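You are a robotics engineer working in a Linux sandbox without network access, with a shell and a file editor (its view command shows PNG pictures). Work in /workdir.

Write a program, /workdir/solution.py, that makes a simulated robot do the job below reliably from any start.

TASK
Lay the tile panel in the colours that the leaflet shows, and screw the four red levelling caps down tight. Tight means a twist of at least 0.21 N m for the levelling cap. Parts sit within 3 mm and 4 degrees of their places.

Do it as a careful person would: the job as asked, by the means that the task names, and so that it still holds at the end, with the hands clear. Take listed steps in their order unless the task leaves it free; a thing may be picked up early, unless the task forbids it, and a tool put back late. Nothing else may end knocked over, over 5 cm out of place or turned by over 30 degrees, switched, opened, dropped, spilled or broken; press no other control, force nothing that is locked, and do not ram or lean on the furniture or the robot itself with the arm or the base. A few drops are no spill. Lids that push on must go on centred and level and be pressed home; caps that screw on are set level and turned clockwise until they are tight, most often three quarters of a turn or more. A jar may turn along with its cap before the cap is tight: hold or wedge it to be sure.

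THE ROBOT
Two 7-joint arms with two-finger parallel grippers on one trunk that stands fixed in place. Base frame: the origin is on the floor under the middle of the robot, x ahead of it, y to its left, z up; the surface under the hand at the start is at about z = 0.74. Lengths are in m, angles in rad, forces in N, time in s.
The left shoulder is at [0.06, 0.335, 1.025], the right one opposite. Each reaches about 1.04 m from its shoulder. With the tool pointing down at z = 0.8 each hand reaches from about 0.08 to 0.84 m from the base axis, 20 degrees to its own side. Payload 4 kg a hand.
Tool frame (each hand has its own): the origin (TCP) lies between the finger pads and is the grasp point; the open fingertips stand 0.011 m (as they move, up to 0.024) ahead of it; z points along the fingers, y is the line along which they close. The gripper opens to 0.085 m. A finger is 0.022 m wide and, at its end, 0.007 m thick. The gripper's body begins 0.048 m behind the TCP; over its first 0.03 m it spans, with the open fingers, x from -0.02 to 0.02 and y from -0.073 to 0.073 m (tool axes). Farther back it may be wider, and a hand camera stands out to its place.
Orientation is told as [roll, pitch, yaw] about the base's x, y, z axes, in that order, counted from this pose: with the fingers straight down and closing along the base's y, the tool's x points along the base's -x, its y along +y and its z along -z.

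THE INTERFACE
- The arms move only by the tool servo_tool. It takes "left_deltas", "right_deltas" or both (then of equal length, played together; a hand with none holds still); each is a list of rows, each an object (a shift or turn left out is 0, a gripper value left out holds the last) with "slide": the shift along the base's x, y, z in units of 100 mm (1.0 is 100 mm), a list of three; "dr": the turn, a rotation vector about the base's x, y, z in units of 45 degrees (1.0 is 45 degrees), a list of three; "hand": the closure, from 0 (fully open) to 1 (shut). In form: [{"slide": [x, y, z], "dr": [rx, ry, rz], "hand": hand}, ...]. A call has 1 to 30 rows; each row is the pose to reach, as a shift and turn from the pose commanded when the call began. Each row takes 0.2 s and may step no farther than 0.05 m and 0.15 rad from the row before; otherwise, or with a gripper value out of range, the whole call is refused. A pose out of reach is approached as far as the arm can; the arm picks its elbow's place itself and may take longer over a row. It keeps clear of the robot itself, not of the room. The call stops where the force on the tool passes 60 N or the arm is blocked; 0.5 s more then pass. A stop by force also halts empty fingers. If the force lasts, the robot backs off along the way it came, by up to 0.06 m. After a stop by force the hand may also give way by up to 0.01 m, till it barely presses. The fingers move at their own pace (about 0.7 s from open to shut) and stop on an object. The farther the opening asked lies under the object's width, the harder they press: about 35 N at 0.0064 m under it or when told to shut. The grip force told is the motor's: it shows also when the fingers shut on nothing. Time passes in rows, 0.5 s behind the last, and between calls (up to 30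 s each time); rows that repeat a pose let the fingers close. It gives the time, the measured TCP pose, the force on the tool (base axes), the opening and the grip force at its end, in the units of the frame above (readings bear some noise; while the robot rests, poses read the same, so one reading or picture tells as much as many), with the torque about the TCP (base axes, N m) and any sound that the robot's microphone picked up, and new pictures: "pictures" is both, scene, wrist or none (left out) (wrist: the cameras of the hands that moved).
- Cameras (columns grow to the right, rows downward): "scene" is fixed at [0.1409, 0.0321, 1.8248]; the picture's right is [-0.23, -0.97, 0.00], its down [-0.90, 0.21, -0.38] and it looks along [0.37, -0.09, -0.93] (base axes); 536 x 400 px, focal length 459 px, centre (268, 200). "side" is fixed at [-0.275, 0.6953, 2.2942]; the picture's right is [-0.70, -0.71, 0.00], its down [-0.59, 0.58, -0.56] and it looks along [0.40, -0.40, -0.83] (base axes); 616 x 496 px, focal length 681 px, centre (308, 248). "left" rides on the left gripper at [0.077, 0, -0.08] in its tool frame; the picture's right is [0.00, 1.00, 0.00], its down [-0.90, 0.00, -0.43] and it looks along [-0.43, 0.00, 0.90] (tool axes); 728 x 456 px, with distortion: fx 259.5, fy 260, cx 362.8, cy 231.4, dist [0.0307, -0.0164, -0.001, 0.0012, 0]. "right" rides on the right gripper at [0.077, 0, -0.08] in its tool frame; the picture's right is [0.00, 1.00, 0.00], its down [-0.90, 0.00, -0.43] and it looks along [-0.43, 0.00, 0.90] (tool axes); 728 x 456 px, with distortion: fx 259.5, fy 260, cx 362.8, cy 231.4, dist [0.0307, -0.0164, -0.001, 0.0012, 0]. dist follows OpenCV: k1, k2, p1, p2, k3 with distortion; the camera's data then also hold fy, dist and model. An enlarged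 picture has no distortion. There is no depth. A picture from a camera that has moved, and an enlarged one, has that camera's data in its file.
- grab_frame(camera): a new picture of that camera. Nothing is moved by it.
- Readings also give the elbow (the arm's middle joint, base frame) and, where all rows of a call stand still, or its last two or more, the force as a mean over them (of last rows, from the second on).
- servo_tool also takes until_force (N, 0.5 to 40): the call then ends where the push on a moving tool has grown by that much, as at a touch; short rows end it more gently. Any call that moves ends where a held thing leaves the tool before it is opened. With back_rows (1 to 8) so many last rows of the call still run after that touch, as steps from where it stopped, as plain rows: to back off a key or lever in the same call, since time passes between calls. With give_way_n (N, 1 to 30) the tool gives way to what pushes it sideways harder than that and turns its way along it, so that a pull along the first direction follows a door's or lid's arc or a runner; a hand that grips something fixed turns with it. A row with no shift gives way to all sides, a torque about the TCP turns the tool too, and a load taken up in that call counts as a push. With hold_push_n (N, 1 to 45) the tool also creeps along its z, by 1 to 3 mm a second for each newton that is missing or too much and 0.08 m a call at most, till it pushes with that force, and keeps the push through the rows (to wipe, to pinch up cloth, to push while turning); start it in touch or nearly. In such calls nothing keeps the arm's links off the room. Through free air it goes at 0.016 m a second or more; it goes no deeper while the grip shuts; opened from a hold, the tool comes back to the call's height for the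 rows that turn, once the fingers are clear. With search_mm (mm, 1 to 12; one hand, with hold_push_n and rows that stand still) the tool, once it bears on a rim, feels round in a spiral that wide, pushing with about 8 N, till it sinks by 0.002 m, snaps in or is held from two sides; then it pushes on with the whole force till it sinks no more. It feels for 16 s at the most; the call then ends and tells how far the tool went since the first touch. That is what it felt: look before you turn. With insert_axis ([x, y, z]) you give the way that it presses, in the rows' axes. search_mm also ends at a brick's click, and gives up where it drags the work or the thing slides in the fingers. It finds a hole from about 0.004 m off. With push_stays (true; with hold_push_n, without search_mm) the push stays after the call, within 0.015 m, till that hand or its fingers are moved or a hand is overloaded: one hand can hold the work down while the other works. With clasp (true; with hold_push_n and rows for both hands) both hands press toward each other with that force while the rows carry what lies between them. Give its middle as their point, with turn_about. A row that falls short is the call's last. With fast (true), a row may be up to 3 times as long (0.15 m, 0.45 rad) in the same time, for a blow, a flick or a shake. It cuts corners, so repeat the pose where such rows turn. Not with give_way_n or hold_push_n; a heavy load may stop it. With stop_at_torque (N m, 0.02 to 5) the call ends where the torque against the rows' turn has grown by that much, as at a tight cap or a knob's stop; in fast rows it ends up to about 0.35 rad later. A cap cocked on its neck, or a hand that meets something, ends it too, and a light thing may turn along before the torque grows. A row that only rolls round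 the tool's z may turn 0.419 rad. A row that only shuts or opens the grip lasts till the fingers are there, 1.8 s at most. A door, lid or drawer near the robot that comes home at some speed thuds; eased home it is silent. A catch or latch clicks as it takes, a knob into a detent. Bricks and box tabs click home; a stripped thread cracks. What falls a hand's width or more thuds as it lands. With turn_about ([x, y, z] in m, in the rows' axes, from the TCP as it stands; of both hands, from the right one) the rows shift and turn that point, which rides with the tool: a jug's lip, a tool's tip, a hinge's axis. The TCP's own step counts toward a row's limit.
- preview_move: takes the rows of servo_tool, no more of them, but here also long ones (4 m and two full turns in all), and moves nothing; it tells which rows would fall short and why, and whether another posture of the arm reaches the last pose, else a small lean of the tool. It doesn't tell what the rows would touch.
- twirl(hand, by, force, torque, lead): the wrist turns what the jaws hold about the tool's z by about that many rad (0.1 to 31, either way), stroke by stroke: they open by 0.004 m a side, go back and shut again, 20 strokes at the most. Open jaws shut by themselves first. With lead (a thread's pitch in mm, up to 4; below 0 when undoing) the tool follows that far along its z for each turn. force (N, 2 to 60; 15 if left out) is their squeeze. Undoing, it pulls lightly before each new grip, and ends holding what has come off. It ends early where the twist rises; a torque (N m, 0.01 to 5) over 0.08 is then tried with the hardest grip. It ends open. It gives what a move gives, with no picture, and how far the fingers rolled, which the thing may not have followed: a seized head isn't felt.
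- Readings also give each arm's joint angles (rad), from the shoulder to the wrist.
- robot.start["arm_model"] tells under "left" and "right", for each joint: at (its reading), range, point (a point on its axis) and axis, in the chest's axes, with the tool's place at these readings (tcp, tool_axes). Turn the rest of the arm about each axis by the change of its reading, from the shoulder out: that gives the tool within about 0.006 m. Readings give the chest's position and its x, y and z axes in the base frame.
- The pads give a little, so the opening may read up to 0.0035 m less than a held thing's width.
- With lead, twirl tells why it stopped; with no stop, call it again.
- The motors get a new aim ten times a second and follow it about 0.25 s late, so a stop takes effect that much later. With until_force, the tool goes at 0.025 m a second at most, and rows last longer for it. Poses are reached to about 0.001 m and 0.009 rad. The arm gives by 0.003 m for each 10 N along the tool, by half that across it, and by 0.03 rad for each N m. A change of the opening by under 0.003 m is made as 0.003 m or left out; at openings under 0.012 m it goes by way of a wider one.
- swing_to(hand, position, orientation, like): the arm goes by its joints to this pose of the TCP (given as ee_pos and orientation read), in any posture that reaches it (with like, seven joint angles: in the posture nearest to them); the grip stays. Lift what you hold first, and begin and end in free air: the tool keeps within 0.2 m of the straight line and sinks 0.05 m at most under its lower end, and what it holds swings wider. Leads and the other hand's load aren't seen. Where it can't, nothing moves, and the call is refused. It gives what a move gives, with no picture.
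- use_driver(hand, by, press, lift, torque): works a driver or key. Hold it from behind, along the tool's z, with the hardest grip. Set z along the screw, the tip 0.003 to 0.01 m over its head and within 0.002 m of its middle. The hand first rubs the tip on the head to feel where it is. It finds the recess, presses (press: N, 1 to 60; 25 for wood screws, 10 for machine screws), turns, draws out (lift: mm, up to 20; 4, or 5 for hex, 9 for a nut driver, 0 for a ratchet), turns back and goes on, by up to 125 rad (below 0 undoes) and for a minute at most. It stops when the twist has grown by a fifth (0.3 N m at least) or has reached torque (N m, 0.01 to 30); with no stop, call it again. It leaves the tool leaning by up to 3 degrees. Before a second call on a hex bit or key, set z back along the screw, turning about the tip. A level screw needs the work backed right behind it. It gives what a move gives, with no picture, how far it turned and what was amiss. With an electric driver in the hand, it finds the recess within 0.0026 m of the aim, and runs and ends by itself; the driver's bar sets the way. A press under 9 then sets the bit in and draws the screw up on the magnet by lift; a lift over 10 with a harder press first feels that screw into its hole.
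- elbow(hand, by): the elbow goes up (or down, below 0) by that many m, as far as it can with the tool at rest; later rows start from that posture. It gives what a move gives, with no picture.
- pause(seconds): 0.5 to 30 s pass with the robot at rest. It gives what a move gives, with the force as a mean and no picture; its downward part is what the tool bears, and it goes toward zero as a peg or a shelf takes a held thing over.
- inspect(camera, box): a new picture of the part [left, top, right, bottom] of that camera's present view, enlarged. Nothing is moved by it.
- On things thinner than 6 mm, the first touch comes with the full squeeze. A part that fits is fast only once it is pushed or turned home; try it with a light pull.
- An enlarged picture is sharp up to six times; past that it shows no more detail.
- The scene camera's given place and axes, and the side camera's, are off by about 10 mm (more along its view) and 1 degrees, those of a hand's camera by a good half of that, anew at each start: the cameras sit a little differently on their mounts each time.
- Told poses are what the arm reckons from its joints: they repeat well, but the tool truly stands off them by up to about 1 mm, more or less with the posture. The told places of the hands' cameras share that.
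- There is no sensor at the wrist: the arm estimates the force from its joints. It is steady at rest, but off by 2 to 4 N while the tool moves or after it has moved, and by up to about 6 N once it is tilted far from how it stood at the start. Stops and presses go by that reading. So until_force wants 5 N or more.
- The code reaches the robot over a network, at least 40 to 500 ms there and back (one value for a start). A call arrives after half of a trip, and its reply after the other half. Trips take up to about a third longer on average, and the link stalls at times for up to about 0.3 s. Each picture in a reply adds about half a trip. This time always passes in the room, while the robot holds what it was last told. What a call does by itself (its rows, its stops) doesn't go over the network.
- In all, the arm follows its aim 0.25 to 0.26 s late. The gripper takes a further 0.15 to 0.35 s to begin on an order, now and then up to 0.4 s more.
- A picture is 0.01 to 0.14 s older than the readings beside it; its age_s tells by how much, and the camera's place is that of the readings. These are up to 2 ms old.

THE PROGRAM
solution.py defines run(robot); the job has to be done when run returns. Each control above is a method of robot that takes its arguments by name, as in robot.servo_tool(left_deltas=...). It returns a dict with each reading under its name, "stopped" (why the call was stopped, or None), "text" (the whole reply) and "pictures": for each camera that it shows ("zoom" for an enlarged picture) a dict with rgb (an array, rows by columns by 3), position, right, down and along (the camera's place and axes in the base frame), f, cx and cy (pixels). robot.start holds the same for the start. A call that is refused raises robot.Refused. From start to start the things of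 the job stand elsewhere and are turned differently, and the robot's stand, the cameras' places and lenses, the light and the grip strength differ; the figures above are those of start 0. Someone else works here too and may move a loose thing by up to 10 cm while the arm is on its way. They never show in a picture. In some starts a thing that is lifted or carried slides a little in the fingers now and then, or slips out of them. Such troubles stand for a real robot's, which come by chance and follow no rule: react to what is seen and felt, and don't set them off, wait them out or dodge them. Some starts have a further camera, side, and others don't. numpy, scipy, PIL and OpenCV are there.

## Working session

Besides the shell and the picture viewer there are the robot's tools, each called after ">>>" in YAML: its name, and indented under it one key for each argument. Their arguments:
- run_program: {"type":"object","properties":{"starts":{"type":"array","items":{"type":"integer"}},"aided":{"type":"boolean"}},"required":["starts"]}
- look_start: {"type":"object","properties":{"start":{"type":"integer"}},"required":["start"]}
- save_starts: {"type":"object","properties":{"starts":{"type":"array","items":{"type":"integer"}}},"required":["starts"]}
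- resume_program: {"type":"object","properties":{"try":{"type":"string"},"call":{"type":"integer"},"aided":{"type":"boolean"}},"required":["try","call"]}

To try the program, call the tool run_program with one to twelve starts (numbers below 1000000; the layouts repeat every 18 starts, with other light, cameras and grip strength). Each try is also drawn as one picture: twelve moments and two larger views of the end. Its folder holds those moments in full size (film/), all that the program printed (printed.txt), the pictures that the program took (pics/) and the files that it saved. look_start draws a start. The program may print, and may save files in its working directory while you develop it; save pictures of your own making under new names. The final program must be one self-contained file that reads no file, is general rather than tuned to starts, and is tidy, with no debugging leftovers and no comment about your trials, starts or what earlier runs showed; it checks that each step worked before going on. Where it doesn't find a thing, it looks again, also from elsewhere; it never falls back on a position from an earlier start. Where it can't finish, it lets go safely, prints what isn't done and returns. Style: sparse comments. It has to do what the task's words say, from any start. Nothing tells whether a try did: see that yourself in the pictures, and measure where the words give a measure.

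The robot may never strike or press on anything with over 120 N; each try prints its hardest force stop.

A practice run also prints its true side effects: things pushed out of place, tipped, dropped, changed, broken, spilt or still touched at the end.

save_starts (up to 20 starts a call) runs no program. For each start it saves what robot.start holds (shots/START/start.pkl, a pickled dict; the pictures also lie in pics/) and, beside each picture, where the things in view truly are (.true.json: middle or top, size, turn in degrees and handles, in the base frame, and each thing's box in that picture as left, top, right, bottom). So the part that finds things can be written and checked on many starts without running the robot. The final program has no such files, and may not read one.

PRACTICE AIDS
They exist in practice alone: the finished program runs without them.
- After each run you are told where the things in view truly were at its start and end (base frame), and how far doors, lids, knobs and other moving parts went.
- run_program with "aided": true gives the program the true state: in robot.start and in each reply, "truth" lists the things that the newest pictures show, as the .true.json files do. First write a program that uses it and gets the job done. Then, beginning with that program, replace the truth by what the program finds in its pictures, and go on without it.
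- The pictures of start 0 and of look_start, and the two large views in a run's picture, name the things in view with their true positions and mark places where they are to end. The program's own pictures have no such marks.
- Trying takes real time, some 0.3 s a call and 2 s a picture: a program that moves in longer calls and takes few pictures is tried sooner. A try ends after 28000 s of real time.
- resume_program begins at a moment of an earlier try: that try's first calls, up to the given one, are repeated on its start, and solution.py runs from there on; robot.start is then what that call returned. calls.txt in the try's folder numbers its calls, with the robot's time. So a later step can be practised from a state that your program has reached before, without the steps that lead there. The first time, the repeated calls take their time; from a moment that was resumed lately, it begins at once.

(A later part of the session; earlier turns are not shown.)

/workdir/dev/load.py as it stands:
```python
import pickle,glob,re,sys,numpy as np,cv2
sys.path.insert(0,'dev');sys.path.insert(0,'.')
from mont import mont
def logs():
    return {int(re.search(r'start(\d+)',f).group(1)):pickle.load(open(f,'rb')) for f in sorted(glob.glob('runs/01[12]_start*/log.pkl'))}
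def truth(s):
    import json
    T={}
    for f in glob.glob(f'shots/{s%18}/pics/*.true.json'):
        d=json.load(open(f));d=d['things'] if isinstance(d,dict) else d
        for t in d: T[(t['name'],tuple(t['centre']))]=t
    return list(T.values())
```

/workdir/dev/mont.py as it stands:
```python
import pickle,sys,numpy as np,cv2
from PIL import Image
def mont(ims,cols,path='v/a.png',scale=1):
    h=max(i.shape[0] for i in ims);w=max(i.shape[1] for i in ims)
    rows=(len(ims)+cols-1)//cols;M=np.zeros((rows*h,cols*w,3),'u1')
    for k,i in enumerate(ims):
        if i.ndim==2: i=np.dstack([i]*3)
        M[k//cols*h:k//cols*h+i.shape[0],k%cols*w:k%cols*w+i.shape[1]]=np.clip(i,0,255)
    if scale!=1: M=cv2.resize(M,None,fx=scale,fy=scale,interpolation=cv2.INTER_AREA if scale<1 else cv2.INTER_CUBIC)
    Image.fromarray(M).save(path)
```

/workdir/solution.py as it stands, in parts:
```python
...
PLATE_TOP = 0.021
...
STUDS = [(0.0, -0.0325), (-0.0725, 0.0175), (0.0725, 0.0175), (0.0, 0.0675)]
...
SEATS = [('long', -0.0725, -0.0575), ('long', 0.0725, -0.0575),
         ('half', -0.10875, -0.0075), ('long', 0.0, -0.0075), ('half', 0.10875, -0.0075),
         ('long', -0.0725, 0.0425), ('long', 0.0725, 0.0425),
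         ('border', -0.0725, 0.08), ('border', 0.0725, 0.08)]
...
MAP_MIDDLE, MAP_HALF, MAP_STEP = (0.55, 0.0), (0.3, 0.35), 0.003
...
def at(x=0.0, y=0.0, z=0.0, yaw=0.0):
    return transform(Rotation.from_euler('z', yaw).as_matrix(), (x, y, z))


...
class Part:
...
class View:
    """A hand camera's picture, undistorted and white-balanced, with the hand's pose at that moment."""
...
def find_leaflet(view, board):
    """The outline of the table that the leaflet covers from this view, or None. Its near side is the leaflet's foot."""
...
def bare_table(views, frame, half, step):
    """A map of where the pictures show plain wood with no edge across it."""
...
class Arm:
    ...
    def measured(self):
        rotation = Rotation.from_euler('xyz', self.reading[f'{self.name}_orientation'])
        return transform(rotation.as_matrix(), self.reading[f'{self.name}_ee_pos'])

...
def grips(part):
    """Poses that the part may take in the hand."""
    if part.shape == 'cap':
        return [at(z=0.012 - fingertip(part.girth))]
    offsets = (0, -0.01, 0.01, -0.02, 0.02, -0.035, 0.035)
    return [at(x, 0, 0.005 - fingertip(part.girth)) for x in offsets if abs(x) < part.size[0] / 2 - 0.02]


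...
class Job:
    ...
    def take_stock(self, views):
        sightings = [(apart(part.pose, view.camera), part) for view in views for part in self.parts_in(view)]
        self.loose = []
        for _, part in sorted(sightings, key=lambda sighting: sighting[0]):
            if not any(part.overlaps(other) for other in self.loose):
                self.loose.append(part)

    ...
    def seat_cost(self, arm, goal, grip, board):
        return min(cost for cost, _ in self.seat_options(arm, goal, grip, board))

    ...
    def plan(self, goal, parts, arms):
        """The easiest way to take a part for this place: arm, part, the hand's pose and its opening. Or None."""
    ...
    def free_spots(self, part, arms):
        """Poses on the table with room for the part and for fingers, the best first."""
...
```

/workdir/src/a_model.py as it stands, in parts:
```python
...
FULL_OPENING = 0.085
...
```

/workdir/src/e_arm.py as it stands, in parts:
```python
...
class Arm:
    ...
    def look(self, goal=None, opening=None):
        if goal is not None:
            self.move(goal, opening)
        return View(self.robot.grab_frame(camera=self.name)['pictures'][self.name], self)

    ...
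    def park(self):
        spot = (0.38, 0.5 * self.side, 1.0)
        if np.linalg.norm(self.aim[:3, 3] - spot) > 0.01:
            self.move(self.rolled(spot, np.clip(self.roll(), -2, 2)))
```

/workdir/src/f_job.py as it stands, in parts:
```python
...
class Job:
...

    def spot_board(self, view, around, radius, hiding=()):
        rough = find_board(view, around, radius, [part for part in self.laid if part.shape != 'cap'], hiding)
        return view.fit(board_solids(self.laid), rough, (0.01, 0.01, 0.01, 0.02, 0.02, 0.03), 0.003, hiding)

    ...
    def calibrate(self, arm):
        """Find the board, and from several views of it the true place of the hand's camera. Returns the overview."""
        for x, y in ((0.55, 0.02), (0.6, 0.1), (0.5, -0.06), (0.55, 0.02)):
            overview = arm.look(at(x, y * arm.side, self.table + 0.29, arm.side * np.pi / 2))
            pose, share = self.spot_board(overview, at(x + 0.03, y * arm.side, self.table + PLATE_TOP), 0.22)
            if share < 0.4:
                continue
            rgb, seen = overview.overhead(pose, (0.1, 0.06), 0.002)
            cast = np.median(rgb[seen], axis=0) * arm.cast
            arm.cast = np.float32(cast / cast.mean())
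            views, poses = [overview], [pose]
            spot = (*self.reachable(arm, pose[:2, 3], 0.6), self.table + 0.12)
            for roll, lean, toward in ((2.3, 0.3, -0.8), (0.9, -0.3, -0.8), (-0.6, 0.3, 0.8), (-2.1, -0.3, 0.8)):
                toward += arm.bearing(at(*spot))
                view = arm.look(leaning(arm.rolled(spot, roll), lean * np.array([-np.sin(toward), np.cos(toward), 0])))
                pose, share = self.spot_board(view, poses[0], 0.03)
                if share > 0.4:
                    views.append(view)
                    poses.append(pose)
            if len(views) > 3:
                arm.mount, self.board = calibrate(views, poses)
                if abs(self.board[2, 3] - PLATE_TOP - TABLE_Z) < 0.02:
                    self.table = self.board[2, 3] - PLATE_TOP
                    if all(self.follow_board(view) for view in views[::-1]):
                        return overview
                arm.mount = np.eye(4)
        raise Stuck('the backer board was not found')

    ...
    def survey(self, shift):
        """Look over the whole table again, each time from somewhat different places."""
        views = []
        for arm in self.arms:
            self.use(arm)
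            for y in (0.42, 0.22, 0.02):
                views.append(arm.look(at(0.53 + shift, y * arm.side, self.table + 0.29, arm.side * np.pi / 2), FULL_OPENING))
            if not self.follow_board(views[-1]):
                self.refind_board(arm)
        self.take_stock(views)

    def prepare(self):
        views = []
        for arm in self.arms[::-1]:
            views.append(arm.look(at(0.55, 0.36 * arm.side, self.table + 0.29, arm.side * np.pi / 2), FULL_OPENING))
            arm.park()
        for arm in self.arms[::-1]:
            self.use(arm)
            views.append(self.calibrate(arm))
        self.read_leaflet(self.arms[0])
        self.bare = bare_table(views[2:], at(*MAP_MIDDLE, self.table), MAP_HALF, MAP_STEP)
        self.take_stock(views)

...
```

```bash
    if r or extra: say('   call', tool, self.name, r, str(extra)[:260], 'F', np.round(self.reading[self.name + '_force'], 0), 'w %.4f' % self.width())
    return r
@patch(Arm, 'look')
def _(old, self, goal=None, opening=None):
    if goal is not None: self.move(goal, opening)
    r = self.robot.grab_frame(camera=self.name); pic = r['pictures'][self.name]; J['n'] += 1
    job = J['job']; J['truth'] = r.get('truth')
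    small = dict(pic); small['rgb'] = cv2.imencode('.png', pic['rgb'])[1]
    who = [f.name for f in traceback.extract_stack() if f.name not in ('_', '<lambda>')][-1]
    rec = dict(i=len(LOG), who=who, hand=self.name, pic=small, read={k: v for k, v in self.reading.items() if k.startswith(self.name)}, truth=r.get('truth'),
               mount=self.mount, cast=self.cast, board=job.board, table=job.table, leaflet=job.leaflet, call=J['n'],
               laid=[(p.colour, p.shape, p.pose) for p in job.laid], held=self.held and (self.held.colour, self.held.shape, self.held.pose))
    LOG.append(rec); pickle.dump(rec, J['v']); J['v'].flush()
    say(' view', rec['i'], who, self.name, p6(self.measured()), 'q7 %.2f' % self.roll(), 'res', (self.measured() - self.aim)[:3, 3].round(4) * 1000, 'call', J['n'])
    return View(pic, self)
@patch(Arm, 'lower')
def _(old, self, goal, early):
    r = old(self, goal, early); say('  lower ends %.1f mm above' % (r * 1000)); return r
@patch(Job, 'spot_board')
def _(old, self, *a):
    r = old(self, *a); say('  spot_board', p6(r[0]), round(r[1], 2)); return r
@patch(Job, 'follow_board')
def _(old, self, view, hiding=()):
    b = self.board; r = old(self, view, hiding); say('  board', r, round(J['share'], 2), d6(b, self.board)); return r
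@patch(View, 'fit')
def _(old, self, *a):
    r = old(self, *a); J['share'] = r[1]; return r
@patch(Job, 'calibrate')
def _(old, self, arm):
    r = old(self, arm); say('mount', arm.name, d6(np.eye(4), arm.mount), arm.cast.round(2), p6(self.board)); return r
def brief(parts): return '; '.join('%s %s %.3f %.3f %.3f t%.0f q%.2f' % (p.colour[0], p.shape[0], *p.pose[:3, 3], np.degrees(tilt_of(p.pose)), p.share) for p in parts)
@patch(Job, 'take_stock')
def _(old, self, views):
    old(self, views); say('stock', len(self.loose), brief(self.loose))
@patch(Job, 'parts_in')
def _(old, self, view):
    r = old(self, view); say('  sees', brief(r)); return r
@patch(Job, 'pick')
def _(old, self, arm, part, hand, opening):
    say('pick', arm.name, part, p6(part.pose), 'grip', d6(hand, part.pose)[:3], 'open %.3f' % opening, 'stretch %.3f' % arm.stretch(hand))
    r = old(self, arm, part, hand, opening); say('  picked', r, 'w %.4f' % arm.width()); return r
_fh, _fp = fit_held, fit_part
def fit_held(view, part):
    r = _fh(view, part); say('  held', d6(np.eye(4), part.pose), '->', d6(np.eye(4), r.pose), round(r.share, 2)); return r
def fit_part(view, part, levels):
    J['fp'] = _fp(view, part, levels); return J['fp']
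@patch(Job, 'seated')
def _(old, self, view, goal):
    r = old(self, view, goal); say('  seated', goal, r, d6(self.board @ goal.pose, J['fp'].pose), round(J['fp'].share, 2)); return r
for _n in ('set_down', 'survey', 'refind_board', 'review', 'pull_near', 'push_back', 'screw'):
    @patch(Job, _n)
    def _(old, self, *a, _n=_n):
        say(_n); r = old(self, *a)
        if _n in ('pull_near', 'review'): say(_n, '->', r)
        return r
@patch(Job, 'install')
def _(old, self, goal):
    say('==== install', goal, goal.pose[:2, 3], 'call', J['n'])
    return old(self, goal)
@patch(Dropped, '__init__')
def _(old, self, arm):
    old(self, arm); say('!!!! DROPPED', p6(arm.measured()), 'w %.4f' % arm.width()); J['drops'] = J.get('drops', 0) + 1
@patch(Job, '__init__')
def _(old, self, robot):
    old(self, robot); self.clock = 0; J['job'] = self
_run = run
def run(robot):
    J.update(f=open('trace.txt', 'w'), v=open('views.pkl', 'wb'), n=0); t0 = time.time()
    try: _run(robot)
    except Exception: print(traceback.format_exc()[-1500:])
    print('clock %.0f real %.0f views %d drops %d' % (J['job'].clock, time.time() - t0, len(LOG), J.get('drops', 0)))
E
cat > build.sh <<'E'
#!/bin/bash
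cd /workdir
cat src/*.py > solution.py
[ "$1" = final ] || cat dev/dbg.py >> solution.py
python3 -c "import ast;ast.parse(open('solution.py').read())" && wc -l solution.py
E
chmod +x build.sh; ./build.sh; python3 -m pyflakes solution.py 2>/dev/null | head
```

```text
1318 solution.py
```

```bash
cd /workdir && wc -l src/* dev/dbg.py solution.py && cat > dev/t12.py <<'E'
import sys;sys.path.insert(0,'dev')
from load import *
import time
exec(''.join(open(f).read() for f in sorted(glob.glob('src/*.py'))))
np.set_printoptions(suppress=True,linewidth=170)
CAL=pickle.load(open('dev/cal.pkl','rb'));LL=logs()
class R: pass
for s,L in LL.items():
    if (s,'right') not in CAL: continue
    r=R();r.start=pickle.load(open(f'shots/{s%18}/start.pkl','rb'));job=Job(r);A={a.name:a for a in job.arms};V={}
    for l in L:
        a=A[l['hand']];a.mount,a.cast,B=CAL[s,a.name]
        if l['tag'] in('side','mid','leaf'): a.reading=l['read'];a.aim=a.measured();V[l['tag'],a.name]=View(l['pic'],a)
    job.board=B;job.table=B[2,3]-PLATE_TOP;job.leaflet=find_leaflet(V.pop(('leaf','left')),B)
    for a in job.arms: a.leaflet=job.leaflet
    t=time.time();job.take_stock(list(V.values()));t1=time.time()-t
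    job.bare=bare_table([V['mid','left'],V['mid','right']],at(*MAP_MIDDLE,job.table),MAP_HALF,MAP_STEP)
    cols='green white white yellow green white green blue blue'.split()
    job.goals=[Part(c,sh,at(u,v,0.012)) for c,(sh,u,v) in zip(cols,SEATS)]+[Part('red','cap',at(u,v,0.037)) for u,v in STUDS]
    miss=Counter(map(str,job.goals))-Counter(map(str,job.loose));extra=Counter(map(str,job.loose))-Counter(map(str,job.goals))
    t=time.time();P=[job.plan(g,job.loose,job.arms) for g in job.goals];t2=time.time()-t
    o=''.join('-' if p is None else p[0].name[0] if min(job.seat_cost(p[0],g,x,B) for x in grips(g))<4 else p[0].name[0].upper() for p,g in zip(P,job.goals))
    t=time.time();sp=job.free_spots(job.goals[0],job.arms)[0];t3=time.time()-t
    print(s,dict(miss),dict(extra),o,'spot',sp[:2,3].round(2),round(t1,1),round(t2,1),round(t3,1))
E
python3 dev/t12.py
```

```text
   196 src/a_model.py
   222 src/b_vision.py
    93 src/c_find.py
    65 src/d_leaflet.py
   138 src/e_arm.py
   511 src/f_job.py
    93 dev/dbg.py
  1318 solution.py
  2636 total
108 {} {} llrrrllrrrrrr spot [ 0.38 -0.1 ] 8.5 0.8 0.1
109 {} {} llrrrllrrrrrr spot [ 0.44 -0.08] 7.8 0.7 0.1
110 {} {} llrrrllllrrrl spot [ 0.42 -0.04] 9.2 0.7 0.1
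111 {'white long tile': 1} {} llRrrllRrrRrR spot [ 0.47 -0.08] 5.0 0.6 0.1
113 {} {} llRrrllrrrrrr spot [ 0.49 -0.11] 7.0 0.6 0.1
114 {} {} llRrrlLRRrlrR spot [0.49 0.  ] 4.3 0.8 0.1
115 {'levelling cap': 1} {} llRlrlLRRrRRR spot [0.48 0.  ] 4.1 0.5 0.1
116 {} {} llrrrllrrrrrr spot [0.41 0.15] 7.8 0.7 0.1
118 {} {} llRrrllrrllrr spot [ 0.49 -0.07] 6.7 0.7 0.1
119 {} {'white half tile': 1} lrrrrllrrrrrr spot [0.57 0.13] 5.0 0.6 0.1
120 {} {} llRlrLLRRRRRR spot [0.49 0.03] 4.6 0.6 0.1
121 {'blue border tile': 1, 'levelling cap': 1} {} llrrlllrRRrRr spot [0.49 0.2 ] 4.6 0.4 0.1
123 {} {} lLrlRllrRRrRR spot [ 0.47 -0.1 ] 4.6 0.6 0.1
```

```bash
cd /workdir && python3 - <<'E'
s=open('src/f_job.py').read()
s=s.replace("""            for y in (0.42, 0.22, 0.02):
                views.append(arm.look(at(0.53 + shift, y * arm.side, self.table + 0.29, arm.side * np.pi / 2), FULL_OPENING))
""","""            views += [self.overlook(arm, 0.53 + shift, y) for y in (0.44, 0.24, 0.02)]
""")
s=s.replace("""            views.append(arm.look(at(0.55, 0.36 * arm.side, self.table + 0.29, arm.side * np.pi / 2), FULL_OPENING))
            arm.park()
""","""            views += [self.overlook(arm, x, y) for x, y in ((0.6, 0.24), (0.55, 0.42))]
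            arm.park()
""")
s=s.replace("bare_table(views[2:]","bare_table(views[-2:]")
s=s.replace("""            overview = arm.look(at(x, y * arm.side, self.table + 0.29, arm.side * np.pi / 2))
""","""            overview = self.overlook(arm, x, y)
""")
s=s.replace("""    def spot_board(self""","""    def overlook(self, arm, x, aside):
        return arm.look(at(x, aside * arm.side, self.table + 0.29, arm.side * np.pi / 2), FULL_OPENING)

    def spot_board(self""")
open('src/f_job.py','w').write(s)
E
./build.sh
```

```text
1320 solution.py
```

>>> run_program:
  starts: [0,3]
  aided: true

```text
start 0: the program ran to its end; ended at 922 s after 438 calls; force stops 0; side effects: none; picture: runs/013_start0/film.png
truly, at the start (base frame, m): tile backer board middle [0.535, 0.013, 0.763], turned -89.0 degrees; green wall tile middle [0.514, 0.335, 0.755], turned -97.0 degrees; white wall tile middle [0.656, 0.317, 0.755], turned -97.0 degrees; white half tile middle [0.51, -0.398, 0.755], turned -85.0 degrees; yellow wall tile middle [0.429, -0.405, 0.755], turned 104.0 degrees; green half tile middle [0.479, -0.273, 0.755], turned 7.0 degrees; white wall tile middle [0.421, 0.418, 0.755], turned -144.0 degrees; green wall tile middle [0.585, 0.326, 0.755], turned -97.0 degrees; blue border tile middle [0.566, -0.345, 0.755], turned -85.0 degrees; blue border tile middle [0.613, -0.341, 0.755], turned -85.0 degrees; levelling cap middle [0.671, -0.252, 0.761], turned 24.0 degrees; levelling cap middle [0.666, -0.312, 0.761], turned -85.0 degrees; levelling cap middle [0.671, -0.36, 0.761], turned -85.0 degrees; levelling cap middle [0.675, -0.408, 0.761], turned -85.0 degrees; small tile board middle [0.549, -0.347, 0.744], turned -85.0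 degrees; long tile board middle [0.549, 0.33, 0.744], turned -97.0 degrees
truly, at the end (base frame, m): tile backer board middle [0.535, 0.013, 0.763], turned -89.0 degrees; green wall tile middle [0.476, 0.084, 0.767], turned -89.0 degrees; white wall tile middle [0.478, -0.061, 0.767], turned -89.0 degrees; white half tile middle [0.524, 0.122, 0.767], turned 91.0 degrees; yellow wall tile middle [0.527, 0.013, 0.767], turned 92.0 degrees; green half tile middle [0.529, -0.096, 0.767], turned 91.0 degrees; white wall tile middle [0.575, 0.086, 0.767], turned -89.0 degrees; green wall tile middle [0.578, -0.059, 0.767], turned -89.0 degrees; blue border tile middle [0.612, 0.087, 0.767], turned -89.0 degrees; blue border tile middle [0.616, -0.058, 0.767], turned -89.0 degrees; levelling cap middle [0.55, 0.086, 0.785], turned -120.0 degrees; levelling cap middle [0.502, 0.013, 0.785], turned 152.0 degrees; levelling cap middle [0.553, -0.059, 0.785], turned 96.0 degrees; levelling cap middle [0.602, 0.015, 0.785], turned 117.0 degrees; small tile board middle [0.549, -0.347, 0.744], turned -85.0 degrees; long tile board middle [0.549, 0.33, 0.744], turned -97.0 degrees
The panel is laid and its four caps are tight.
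clock 922 real 1271 views 91 drops 1

start 3: the program ran to its end; ended at 1067 s after 484 calls; force stops 0; side effects: none; picture: runs/013_start3/film.png
truly, at the start (base frame, m): tile backer board middle [0.598, 0.086, 0.763], turned -82.0 degrees; green wall tile middle [0.631, 0.453, 0.755], turned -97.0 degrees; white wall tile middle [0.778, 0.503, 0.755], turned 75.0 degrees; white half tile middle [0.593, -0.261, 0.755], turned 177.0 degrees; yellow wall tile middle [0.522, -0.234, 0.755], turned -93.0 degrees; green half tile middle [0.596, -0.19, 0.755], turned -93.0 degrees; white wall tile middle [0.559, 0.462, 0.755], turned -97.0 degrees; green wall tile middle [0.702, 0.444, 0.755], turned -97.0 degrees; blue border tile middle [0.653, -0.242, 0.755], turned -93.0 degrees; blue border tile middle [0.7, -0.244, 0.755], turned -93.0 degrees; levelling cap middle [0.77, -0.157, 0.761], turned -61.0 degrees; levelling cap middle [0.758, -0.224, 0.761], turned -93.0 degrees; levelling cap middle [0.755, -0.271, 0.761], turned -93.0 degrees; levelling cap middle [0.752, -0.319, 0.761], turned -93.0 degrees; small tile board middle [0.636, -0.241, 0.744], turned -93.0 degrees; long tile board middle [0.667, 0.448, 0.744], turned -97.0 degrees
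truly, at the end (base frame, m): tile backer board middle [0.598, 0.086, 0.763], turned -82.0 degrees; green wall tile middle [0.531, 0.15, 0.767], turned -82.0 degrees; white wall tile middle [0.63, 0.163, 0.767], turned 98.0 degrees; white half tile middle [0.575, 0.193, 0.767], turned -82.0 degrees; yellow wall tile middle [0.59, 0.085, 0.767], turned -82.0 degrees; green half tile middle [0.605, -0.023, 0.767], turned -82.0 degrees; white wall tile middle [0.55, 0.006, 0.767], turned -82.0 degrees; green wall tile middle [0.65, 0.02, 0.767], turned -82.0 degrees; blue border tile middle [0.686, 0.025, 0.767], turned -82.0 degrees; blue border tile middle [0.667, 0.168, 0.767], turned -82.0 degrees; levelling cap middle [0.665, 0.095, 0.785], turned -177.0 degrees; levelling cap middle [0.625, 0.017, 0.785], turned 88.0 degrees; levelling cap middle [0.605, 0.16, 0.785], turned -3.0 degrees; levelling cap middle [0.565, 0.082, 0.785], turned -26.0 degrees; long tile board middle [0.667, 0.448, 0.744], turned -97.0 degrees; small tile board middle [0.636, -0.241, 0.744], turned -93.0 degrees
The panel is laid and its four caps are tight.
clock 1067 real 1312 views 95 drops 0
```

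View /workdir/runs/013_start0/film.png

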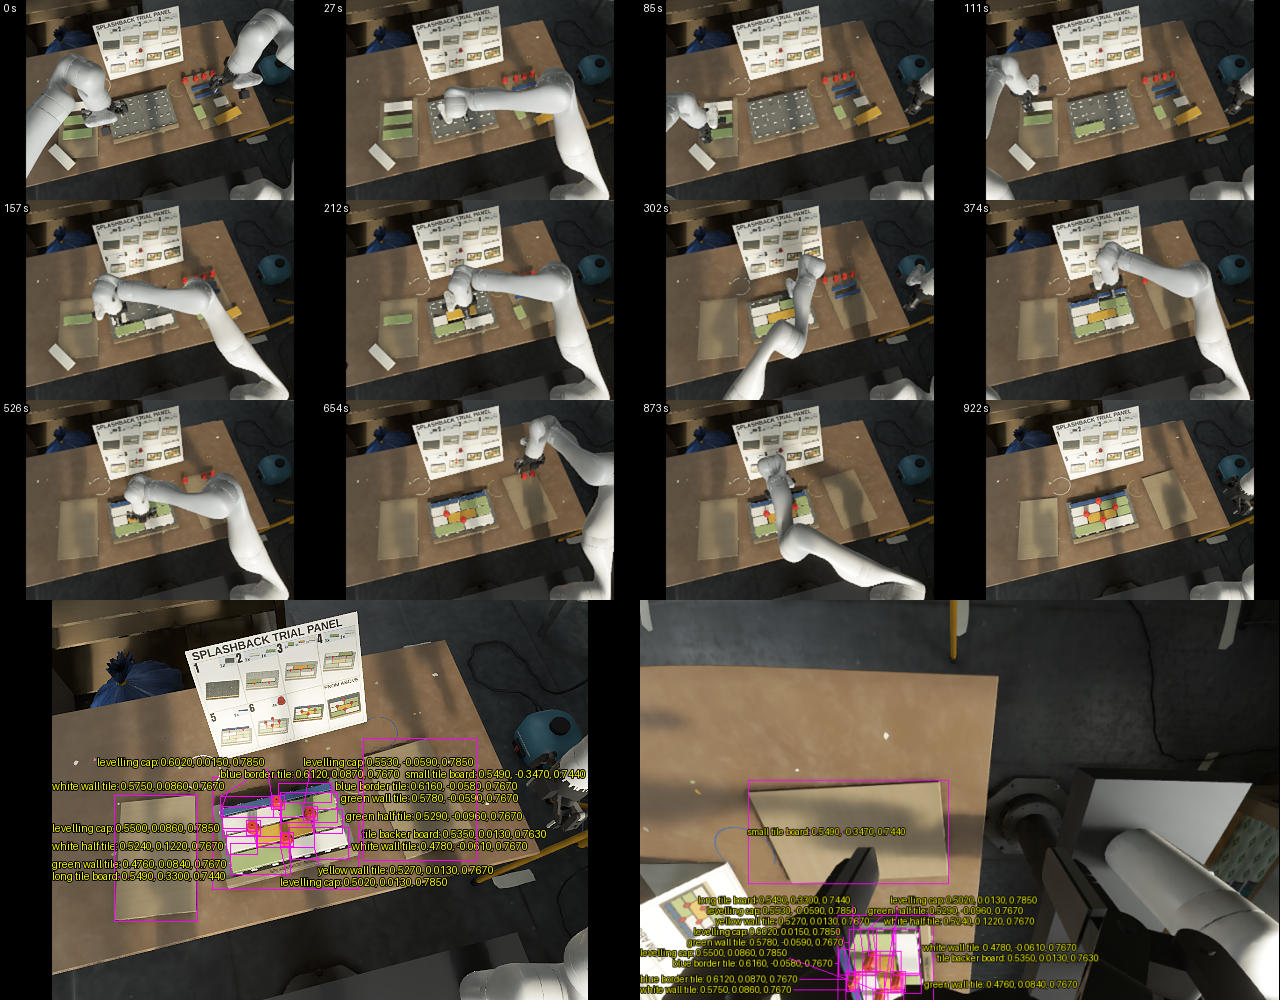

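```bash
cd /workdir && grep -v "sees\|spot_board" runs/013_start0/trace.txt | cut -c1-170 | sed -n '12,100p'
```

```text
  34.8   board True 0.72 [ 0.3 -0.   0.4  0.4  1.6  0.5]
  34.8   board True 0.76 [-0.1 -0.  -0.1 -0.3  0.  -1. ]
  34.8   board True 0.79 [-0.6 -0.3  0.2 -0.2 -0.9  0.6]
  34.8 mount right [-3.2  0.8 -1.6 -0.3 14.6 -1. ] [1.05 1.03 0.92] [0.5330 0.0137 0.7619 y-1.553 t0.000]
  43.4  view 9 overlook left [0.5497 0.0199 1.0300 y1.574 t0.006] q7 0.85 res [-0.3 -0.1 -0.7] call 23
  47.9  view 10 calibrate left [0.5340 0.0168 0.8607 y0.099 t0.303] q7 2.06 res [ 0.2 -0.  -0. ] call 25
  51.6  view 11 calibrate left [0.5343 0.0172 0.8615 y1.260 t0.301] q7 1.18 res [0.5 0.4 0.8] call 27
  56.1  view 12 calibrate left [0.5338 0.0173 0.8607 y3.039 t0.299] q7 -0.38 res [ 0.   0.5 -0. ] call 29
  60.6  view 13 calibrate left [0.5341 0.0169 0.8609 y-1.524 t0.301] q7 -2.12 res [0.3 0.1 0.2] call 31
  60.6   board True 0.74 [ 0.  -0.1  0.1  0.2  0.3 -0.5]
  60.6   board True 0.73 [ 0.1  0.1 -0.  -0.2 -0.2  0.2]
  60.6   board True 0.76 [-0.   0.  -0.3  0.2  0.1  0. ]
  60.6   board True 0.79 [-0.  -0.   0.1  0.1  0.   0.7]
  60.6   board True 0.78 [ 0.2  0.2  0.5 -0.2 -0.1  0.8]
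  60.6 mount left [-1.7  2.4 -6.9  4.1  1.  14.8] [1.05 1.03 0.92] [0.5339 0.0148 0.7615 y-1.551 t0.000]
  70.5  view 14 read_leaflet left [0.5805 0.0801 1.0506 y-0.000 t0.600] q7 2.03 res [0.5 0.1 0.4] call 34
  70.5 stock 13 b b 0.565 -0.344 0.761 t0 q0.96; g l 0.584 0.328 0.761 t0 q0.96; g l 0.513 0.337 0.761 t0 q0.96; b b 0.612 -0.341 0.761 t0 q0.97; g h 0.477 -0.270 0.752 t
  70.5 pull_near
  70.5 pull_near -> [0. 0. 0.]
  70.5 ==== install green long tile [-0.0725 -0.0575] call 34
  85.3  view 15 fetch left [0.5129 0.3375 0.8400 y1.447 t0.004] q7 1.53 res [ 0.3  0.5 -0.2] call 36
  85.3 pick left green long tile [0.5129 0.3367 0.7612 y1.442 t0.000] grip [  0.   -0.  -16.8] open 0.059 stretch 0.457
  91.7   lower ends 0.2 mm above
  94.9  view 16 pick left [0.5129 0.3368 0.8280 y1.445 t0.004] q7 1.51 res [ 0.   0.1 -0.3] call 42
  94.9   held [ -0.8   0.  -16.9   0.    2.    0. ] -> [ -0.2   1.  -18.9  -0.1 -18.6  -1.4] 0.84
  94.9   picked True w 0.0448
  98.5  view 17 hover left [0.4759 0.0866 0.8301 y1.592 t0.017] q7 0.90 res [-0.1 -0.1 -0.3] call 44
  98.5   held [ -0.2   1.  -18.9  -0.1 -18.6  -1.4] -> [ -0.    0.5 -18.9  -0.1 -18.6  -1.5] 0.91
  98.5   board True 0.72 [-0.3 -0.2 -0.5 -0.2  0.3 -0.4]
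 105.0   lower ends 1.0 mm above
 107.7  view 18 install left [0.4755 0.0869 0.8361 y1.593 t0.021] q7 0.90 res [ 0.3  0.1 -0.1] call 49
 107.7   board True 0.74 [ 0.1 -0.2  0.2  0.1  0.2 -0.1]
 107.7   seated green long tile True [ 0.2  0.3 -0.   0.  -0.   1.5] 0.9
 107.7 ==== install white long tile [ 0.0725 -0.0575] call 49
 110.5  view 19 fetch left [0.6555 0.3189 0.8398 y1.442 t0.003] q7 1.55 res [ 0.1  0.9 -0.4] call 51
 110.5 pick left white long tile [0.6558 0.3184 0.7612 y1.442 t0.000] grip [  0.    0.  -16.8] open 0.059 stretch 0.599
 116.7   lower ends -0.7 mm above
 119.8  view 20 pick left [0.6562 0.3181 0.8284 y1.442 t0.003] q7 1.54 res [ 0.4 -0.3  0.4] call 57
 119.8   held [ -0.    0.  -16.6   0.    2.    0. ] -> [  0.8   0.9 -18.8   0.  -16.5  -0.9] 0.86
 119.8   picked True w 0.0448
 124.2  view 21 hover left [0.4783 -0.0589 0.8303 y1.589 t0.023] q7 0.72 res [-0.   0.2  0.3] call 59
 124.2   held [  0.8   0.9 -18.8   0.  -16.5  -0.9] -> [  0.8   0.5 -18.8   0.  -16.5  -1.8] 0.93
 124.2   board True 0.74 [-0.1  0.4 -0.  -0.  -0.6  0.3]
 130.7   lower ends 0.8 mm above
 133.3  view 22 install left [0.4786 -0.0595 0.8363 y1.590 t0.019] q7 0.72 res [ 0.2 -0.4  0.1] call 64
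 133.3   board True 0.75 [ 0.1 -0.4 -0.  -0.  -0.  -0.9]
 133.3   seated white long tile True [ 0.3  0.2 -0.   0.   0.  -0.1] 0.95
 133.3 ==== install white half tile [-0.10875 -0.0075 ] call 64
 139.5  view 23 fetch right [0.5062 -0.4044 0.8401 y1.665 t0.005] q7 -1.33 res [ 0.2  0.1 -0.1] call 67
 139.5 pick right white half tile [0.5090 -0.3969 0.7612 y1.657 t0.051] grip [ -0.    0.  -16.8] open 0.059 stretch 0.456
 146.9   lower ends 0.2 mm above
 150.0  view 24 pick right [0.5089 -0.3958 0.8308 y1.662 t0.052] q7 -1.43 res [-0.1  0.2  0.5] call 73
 150.0   held [  0.2   0.  -17.2   0.   -0.7   0. ] -> [  0.2   0.9 -17.2   0.   -0.7   0. ] 0.93
 150.0   picked True w 0.0448
 155.6  view 25 hover right [0.5225 0.1233 0.8279 y-1.552 t0.003] q7 0.48 res [-0.6 -0.4 -0.5] call 75
 155.6   held [  0.2   0.9 -17.2   0.   -0.7   0. ] -> [  0.3  -1.2 -17.2   0.   -0.8   0. ] 0.82
 155.6   board True 0.67 [ 1.8 -1.   0.2  0.2  0.2 -3.1]
 162.1    call servo_tool right stopped in row 23 (right hand): the force on the tool changed by as much as was asked; the commanded pose now lies on the row's line, as f
 162.1   lower ends 5.9 mm above
 164.7  view 26 install right [0.5245 0.1220 0.8365 y-1.552 t0.000] q7 0.50 res [-0.4  0.5  0.3] call 80
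 164.7   board True 0.67 [-0.1 -0.2  0.   0.  -0.  -0.3]
 164.7   seated white half tile True [ 1.5 -0.1 -0.5 -4.9 43.   3. ] 0.85
 164.7 ==== install yellow long tile [ 0.     -0.0075] call 80
 164.7 survey
 172.0  view 27 overlook left [0.5310 0.4392 1.0294 y1.571 t0.005] q7 1.80 res [0. 0. 0.] call 83
 174.0  view 28 overlook left [0.5293 0.2396 1.0308 y1.574 t0.005] q7 1.34 res [0. 0. 0.] call 85
 176.3  view 29 overlook left [0.5300 0.0206 1.0300 y1.567 t0.003] q7 0.95 res [ 0.   0.6 -0.2] call 87
 176.3   board True 0.81 [-1.4  1.1 -0.1 -0.1 -0.1  4.1]
 182.8  view 30 overlook right [0.5298 -0.4390 1.0298 y-1.574 t0.003] q7 1.44 res [0. 0. 0.] call 90
 184.7  view 31 overlook right [0.5299 -0.2397 1.0300 y-1.569 t0.002] q7 1.03 res [-0.1  0.3 -0.2] call 92
 186.8  view 32 overlook right [0.5292 -0.0203 1.0305 y-1.569 t0.002] q7 0.69 res [-0.8 -0.3  0.3] call 94
 186.8   board True 0.8 [ 1.3 -0.1  0.1  0.  -0.2 -1.8]
 186.8 stock 10 b b 0.565 -0.345 0.761 t0 q0.96; b b 0.612 -0.341 0.761 t0 q0.97; g h 0.479 -0.272 0.761 t0 q0.99; y l 0.428 -0.420 0.752 t0 q0.62; w l 0.416 0.421 0.752 
 198.4  view 33 fetch right [0.4277 -0.4207 0.8406 y-1.337 t0.000] q7 1.38 res [-0.5 -0.3  0.4] call 96
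 198.4 pick right yellow long tile [0.4271 -0.4053 0.7612 y-1.335 t0.000] grip [-20.   -0.  -16.8] open 0.059 stretch 0.388
 204.9   lower ends -0.1 mm above
 207.8  view 34 pick right [0.4315 -0.4249 0.8287 y-1.337 t0.004] q7 1.37 res [-0.3 -0.2  0.4] call 102
 207.8   held [-20.1   0.  -17.    0.    2.    0. ] -> [-20.2  -0.9 -17.   -0.    2.   -0.6] 0.77
 207.8   picked True w 0.0451
 212.0  view 35 hover right [0.5275 -0.0065 0.8288 y-1.553 t0.006] q7 0.57 res [0.2 0.4 0.4] call 104
 212.0   held [-20.2  -0.9 -17.   -0.    2.   -0.6] -> [-19.5  -1.3 -17.   -0.    2.   -1.2] 0.78
 212.0   board True 0.71 [ 0.6 -0.1  0.   0.1  0.2 -0.2]
 219.4    call servo_tool right stopped in row 23 (right hand): the force on the tool changed by as much as was asked; the commanded pose now lies on the row's line, as f
 219.4   lower ends 5.9 mm above
 222.0  view 36 install right [0.5276 -0.0067 0.8367 y-1.553 t0.004] q7 0.59 res [-0.4  0.1  0.5] call 109
 222.0   board True 0.64 [-0.8 -0.5  0.2  0.  -0.1 -0.4]
 222.0   seated yellow long tile True [ 0.2 -0.3 -0.  -0.   0.   6.2] 0.93
 222.0 ==== install green half tile [ 0.10875 -0.0075 ] call 109
 225.3  view 37 fetch right [0.4779 -0.2714 0.8401 y-3.021 t0.004] q7 -0.27 res [-0.8  0.1 -0.1] call 111
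```

```bash
cd /workdir && grep -m1 "stopped in row" runs/013_start0/trace.txt; sed -n '/install blue border/,$p' runs/013_start0/trace.txt | grep -v "spot_board\|board True\| view .* \(fetch\|pick\|install\)\|picked True" | sed 's/stopped in row \([0-9]*\) ([a-z]* hand): the force on the tool changed by as much as was asked.* F/touch \1 F/' | cut -c1-250 | head -120
```

```text
 162.1    call servo_tool right stopped in row 23 (right hand): the force on the tool changed by as much as was asked; the commanded pose now lies on the row's line, as far along as the tool got {'stopped in row 23 (right hand)': "the force on the tool changed by as much as was asked; the commanded pose now lies on the row's line, as far along as the tool got"} F [ 0. -1.  2.] w 0.0448
 304.6 ==== install blue border tile [-0.0725  0.08  ] call 157
 311.9   sees b b 0.562 -0.346 0.752 t0 q0.87; b b 0.612 -0.341 0.761 t0 q0.93; r c 0.666 -0.313 0.774 t0 q0.82; r c 0.670 -0.360 0.774 t0 q0.78; r c 0.674 -0.408 0.774 t0 q0.70; r c 0.671 -0.253 0.774 t0 q0.85
 311.9 pick right blue border tile [0.6117 -0.3415 0.7612 y-1.489 t0.000] grip [  0.   0. -19.] open 0.034 stretch 0.555
 319.0   lower ends -0.4 mm above
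 322.1   held [ -0.4   0.  -19.5   0.    0.    0. ] -> [ -0.3  -1.4 -22.4   0.  -30.   -0.6] 0.81
 324.9    call servo_tool right stopped in row 6 (right hand): the held thing left the tool; the commanded pose is now the measured one {'stopped in row 6 (right hand)': 'the held thing left the tool; the commanded pose is now the measured one'} F [0
 324.9 !!!! DROPPED [0.6137 -0.1381 0.8315 y-1.522 t0.012] w 0.0101
 327.7   sees b b 0.562 -0.354 0.752 t0 q0.93; b b 0.611 -0.188 0.763 t8 q0.85; r c 0.672 -0.405 0.772 t15 q0.59; r c 0.667 -0.355 0.776 t10 q0.66; r c 0.664 -0.312 0.774 t0 q0.79; r c 0.669 -0.252 0.774 t0 q0.81
 333.9   sees b b 0.564 -0.345 0.761 t0 q0.90; r c 0.669 -0.360 0.774 t0 q0.76; r c 0.665 -0.312 0.774 t0 q0.85; r c 0.670 -0.252 0.774 t0 q0.73
 333.9 pick right blue border tile [0.5642 -0.3446 0.7612 y-1.488 t0.000] grip [  0.   0. -19.] open 0.034 stretch 0.508
 339.9   lower ends 0.5 mm above
 343.0   held [  0.9   0.  -19.5   0.    0.    0. ] -> [  1.9  -1.5 -22.4   0.  -27.7  -0.6] 0.83
 347.2  view 55 hover right [0.6142 0.0904 0.8338 y-1.553 t0.030] q7 0.78 res [0.  0.9 0.2] call 180
 347.2   held [  1.9  -1.5 -22.4   0.  -27.7  -0.6] -> [  2.5  -1.8 -22.3   0.  -27.7  -1.2] 0.89
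 353.7   lower ends 2.7 mm above
 356.5   seated blue border tile True [-0.2 -0.8 -0.  -0.   0.  -0.7] 0.94
 356.5 ==== install blue border tile [0.0725 0.08  ] call 185
 359.3   sees b b 0.610 -0.185 0.766 t6 q0.86; r c 0.664 -0.312 0.774 t0 q0.69; r c 0.669 -0.252 0.774 t0 q0.79
 359.3 pick right blue border tile [0.6102 -0.1854 0.7662 y-1.617 t0.107] grip [  0.   0. -19.] open 0.034 stretch 0.563
 368.8   lower ends 0.4 mm above
 372.1   held [  1.2   0.  -19.2   0.    3.8   0. ] -> [  0.9  -1.9 -19.2  -0.    3.8  -0.3] 0.87
 374.1  view 59 hover right [0.6161 -0.0566 0.8298 y-1.557 t0.007] q7 0.84 res [ 0.2  0.3 -0.5] call 195
 374.1   held [  0.9  -1.9 -19.2  -0.    3.8  -0.3] -> [ -0.2  -1.7 -19.2  -0.    3.8  -0.4] 0.86
 380.8    call servo_tool right touch 23 F [ 0. -0.  3.] w 0.0199
 380.8   lower ends 4.5 mm above
 383.1   seated blue border tile True [ 0.4 -0.2 -0.  -0.   0.  -5.8] 0.91
 383.1 review
 385.6  view 61 review right [0.5317 0.0839 0.9100 y-0.616 t0.004] q7 1.49 res [0. 0. 0.] call 202
 385.6   seated green long tile True [ 0.4  0.1 -0.   0.   0.   4.5] 0.97
 385.6   seated white long tile False [ 3.2 -0.3  0.  -0.  -0.   1.5] 0.87
 385.6   seated white half tile True [-0.1 -0.3 -0.  -0.   0.   6.2] 0.94
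 385.6   seated yellow long tile True [ 0.7 -0.3 -0.  -0.   0.   8.3] 0.87
 385.6   seated green half tile False [ 2.  -0.3  0.5 11.9 74.8 15.9] 0.83
 385.6   seated white long tile False [  0.2   0.9   0.1 -69.8  -3.   -5.5] 0.83
 385.6   seated green long tile False [  4.1   1.   -0.6 -61.2 -34.2 -22.8] 0.87
 385.6   seated blue border tile False [   0.1    2.7   -1.3 -199.4    6.9    6.4] 0.86
 385.6   seated blue border tile False [   3.7    2.5   -1.  -200.6  -12.8  -13.6] 0.84
 388.0  view 62 review right [0.5341 -0.0573 0.9100 y-0.808 t0.005] q7 1.41 res [ 0.  -0.4 -0.2] call 204
 388.0   seated white long tile True [ 0.4 -0.4 -0.   0.   0.  -1.6] 0.94
 388.0   seated green half tile False [ 2.3 -0.1 -3.1 10.7 33.5  6.1] 0.87
 388.0   seated white long tile False [ -0.6   1.9  -2.9 -43.9  32.9  11.3] 0.83
 388.0   seated green long tile False [  0.2   1.3  -1.6 -60.1 -13.1  -7.1] 0.84
 388.0   seated blue border tile False [  -1.5    2.2   -0.6 -206.7   -8.5   -6.2] 0.84
 388.0   seated blue border tile False [   0.5    2.4   -1.  -207.7    7.2    1.4] 0.86
 393.7  view 63 review right [0.5340 0.0125 0.9101 y2.670 t0.003] q7 -1.14 res [ 0.8 -0.5 -0.1] call 206
 393.7   seated green half tile False [  1.8  -3.   -4.7  42.8 -28.2   7.2] 0.84
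 393.7   seated white long tile True [-0.6 -0.  -0.   0.  -0.  -1.5] 0.85
 393.7   seated green long tile True [-0.  -0.1 -0.   0.   0.  -1.1] 0.91
 393.7   seated blue border tile True [-1.4 -0.  -0.   0.  -0.   0.2] 0.92
 393.7   seated blue border tile True [ 0.1  0.2 -0.   0.   0.   0.5] 0.94
 405.6  view 64 review left [0.5317 0.0813 0.9103 y1.526 t0.001] q7 1.14 res [0. 0. 0.] call 210
 405.6   seated green half tile False [ 0.  0.  0. -0.  0. -0.] 0.0
 407.8  view 65 review left [0.5344 -0.0540 0.9098 y0.970 t0.004] q7 1.43 res [-0.2  0.9 -0.4] call 212
 407.8   seated green half tile True [ 0.1 -0.4 -0.  -0.  -0.   0.7] 0.91
 407.8 review -> True
 407.8 ==== install levelling cap [ 0.     -0.0325] call 212
 414.8   sees r c 0.671 -0.253 0.774 t0 q0.73; r c 0.666 -0.312 0.774 t0 q0.81; r c 0.670 -0.360 0.774 t0 q0.85; r c 0.674 -0.408 0.774 t0 q0.82
 414.8 pick right levelling cap [0.6659 -0.3122 0.7742 y2.051 t0.000] grip [  0.    0.  -11.8] open 0.038 stretch 0.610
 421.9   lower ends 0.5 mm above
 424.9   held [  0.1   0.  -12.5   0.   -3.    0. ] -> [  0.2   0.3 -12.5   0.   -3.   -0. ] 0.83
 431.6  view 68 hover right [0.5019 0.0146 0.8495 y-0.513 t0.004] q7 1.52 res [0. 0. 0.] call 223
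 431.6   held [  0.2   0.3 -12.5   0.   -3.   -0. ] -> [ -1.9  -1.3 -12.5  -0.   -3.    0. ] 0.77
 433.6  view 69 hover right [0.5023 0.0134 0.8493 y0.016 t0.006] q7 1.98 res [-0.2 -0.4  0.4] call 225
 433.6   held [ -1.9  -1.3 -12.5  -0.   -3.    0. ] -> [ -1.6  -0.3 -12.6   0.   -3.    0. ] 0.8
 439.5    call servo_tool right touch 20 F [-0.  0.  2.] w 0.0244
 439.5   lower ends 5.9 mm above
 439.5 screw
 526.2    call twirl right the twist at the wrist rose to the torque asked for {'fingers rolled': 2.967, 'strokes': 3} F [-1.  0.  1.] w 0.0395
 527.2   seated levelling cap True [-0.4  0.9 -0.  -0.   0.   0. ] 0.8
 527.2 ==== install levelling cap [-0.0725  0.0175] call 265
 530.1   sees r c 0.670 -0.252 0.774 t0 q0.82; r c 0.669 -0.360 0.774 t0 q0.76; r c 0.673 -0.408 0.774 t0 q0.73
 530.1 pick right levelling cap [0.6703 -0.2524 0.7742 y2.576 t0.000] grip [  0.    0.  -11.8] open 0.038 stretch 0.620
 539.6   lower ends -0.3 mm above
 542.6   held [  0.3   0.  -12.2   0.   -0.    0. ] -> [ -0.2   0.  -12.2   0.   -0.   -0. ] 0.81
 548.5  view 73 hover right [0.5490 0.0856 0.8487 y-0.505 t0.002] q7 1.57 res [-0.3  0.1 -0. ] call 275
 548.5   held [ -0.2   0.  -12.2   0.   -0.   -0. ] -> [ -2.5  -1.1 -12.2  -0.   -0.    0. ] 0.83
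 550.4  view 74 hover right [0.5512 0.0870 0.8478 y0.014 t0.003] q7 2.05 res [-0.4 -0.  -0.4] call 277
 550.4   held [ -2.5  -1.1 -12.2  -0.   -0.    0. ] -> [ -2.1  -0.5 -12.3   0.   -0.    0. ] 0.82
 556.0    call servo_tool right touch 18 F [-1.  1.  2.] w 0.0244
 557.8    call servo_tool right touch 6 F [ 1. -2.  3.] w 0.0244
 557.8   lower ends 6.3 mm above
 557.8 screw
 649.0    call twirl right the twist at the wrist rose to the torque asked for {'fingers rolled': 3.438, 'strokes': 3} F [-0.  1.  2.] w 0.0395
 650.0   seated levelling cap True [-0.5  0.5 -0.   0.  -0.  -0. ] 0.76
 650.0 ==== install levelling cap [0.0725 0.0175] call 318
 653.6   sees r c 0.670 -0.360 0.774 t0 q0.81; r c 0.674 -0.408 0.774 t0 q0.76
 653.6 pick right levelling cap [0.6701 -0.3598 0.7742 y3.101 t0.000] grip [ -0.    0.  -11.8] open 0.035 stretch 0.615
 660.2   lower ends -0.5 mm above
 663.5   held [ -0.3   0.  -11.7   0.    2.    0. ] -> [  0.3  -0.  -11.7   0.    2.   -0. ] 0.88
 668.6  view 78 hover right [0.5504 -0.0586 0.8485 y-0.506 t0.002] q7 1.59 res [-0.7  0.1  0.5] call 328
 668.6   held [  0.3  -0.  -11.7   0.    2.   -0. ] -> [ -1.6  -1.  -11.7   0.    2.   -0. ] 0.89
 670.5  view 79 hover right [0.5534 -0.0581 0.8481 y0.012 t0.004] q7 2.06 res [-0.2  0.2 -0. ] call 330
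 670.5   held [ -1.6  -1.  -11.7   0.    2.   -0. ] -> [ -1.5  -0.3 -11.7   0.    2.   -0. ] 0.86
 676.3    call servo_tool right touch 19 F [-0. -2.  2.] w 0.0255
 677.6    call servo_tool right touch 4 F [-0. -2.  2.] w 0.0255
 677.6   lower ends 10.2 mm above
 679.6  view 80 hover right [0.5531 -0.0588 0.8490 y0.010 t0.005] q7 2.06 res [-0.4 -0.2  0.5] call 336
 679.6   held [ -1.5  -0.3 -11.7   0.    2.   -0. ] -> [ -1.7  -0.5 -11.8   0.    2.   -0. ] 0.9
 686.0    call servo_tool right touch 22 F [ 0. -0.  2.] w 0.0255
 686.0   lower ends 5.3 mm above
 686.0 screw
 781.2    call twirl right the twist at the wrist rose to the torque asked for {'fingers rolled': 3.386, 'strokes': 3} F [ 1. -1.  0.] w 0.0395
 782.1   seated levelling cap True [-0.4  1.1 -0.  -0.  -0.  -0. ] 0.84
 782.1 ==== install levelling cap [0.     0.0675] call 376
 785.4   sees r c 0.620 -0.379 0.774 t0 q0.73
 788.1   sees r c 0.620 -0.379 0.774 t0 q0.86
 790.2   sees r c 0.620 -0.379 0.774 t0 q0.81
 790.2 pick right levelling cap [0.6205 -0.3794 0.7742 y2.054 t0.000] grip [  0.    0.  -11.8] open 0.038 stretch 0.567
 797.0   lower ends -0.4 mm above
 800.1   held [  0.1   0.  -11.5   0.    2.    0. ] -> [  0.2   0.4 -11.5   0.    2.   -0. ] 0.8
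 806.8  view 86 hover right [0.5993 0.0141 0.8472 y-0.509 t0.005] q7 1.60 res [-0.4  0.3 -0.2] call 390
 806.8   held [  0.2   0.4 -11.5   0.    2.   -0. ] -> [ -1.4  -1.  -11.5   0.    2.   -0. ] 0.85
 812.4    call servo_tool right touch 19 F [ 0. -1.  2.] w 0.0244
 813.9    call servo_tool right touch 5 F [ 1. -0.  2.] w 0.0244
 813.9   lower ends 6.2 mm above
 813.9 screw
 904.0    call twirl right the twist at the wrist rose to the torque asked for {'fingers rolled': 3.491, 'strokes': 3} F [-0.  0.  1.] w 0.0395
 905.0   seated levelling cap True [-0.8  1.  -0.  -0.  -0.   0. ] 0.83
 905.0 review
 909.5  view 88 review right [0.5319 0.0834 0.9103 y-0.778 t0.005] q7 1.32 res [-0.   0.4  0.1] call 432
```

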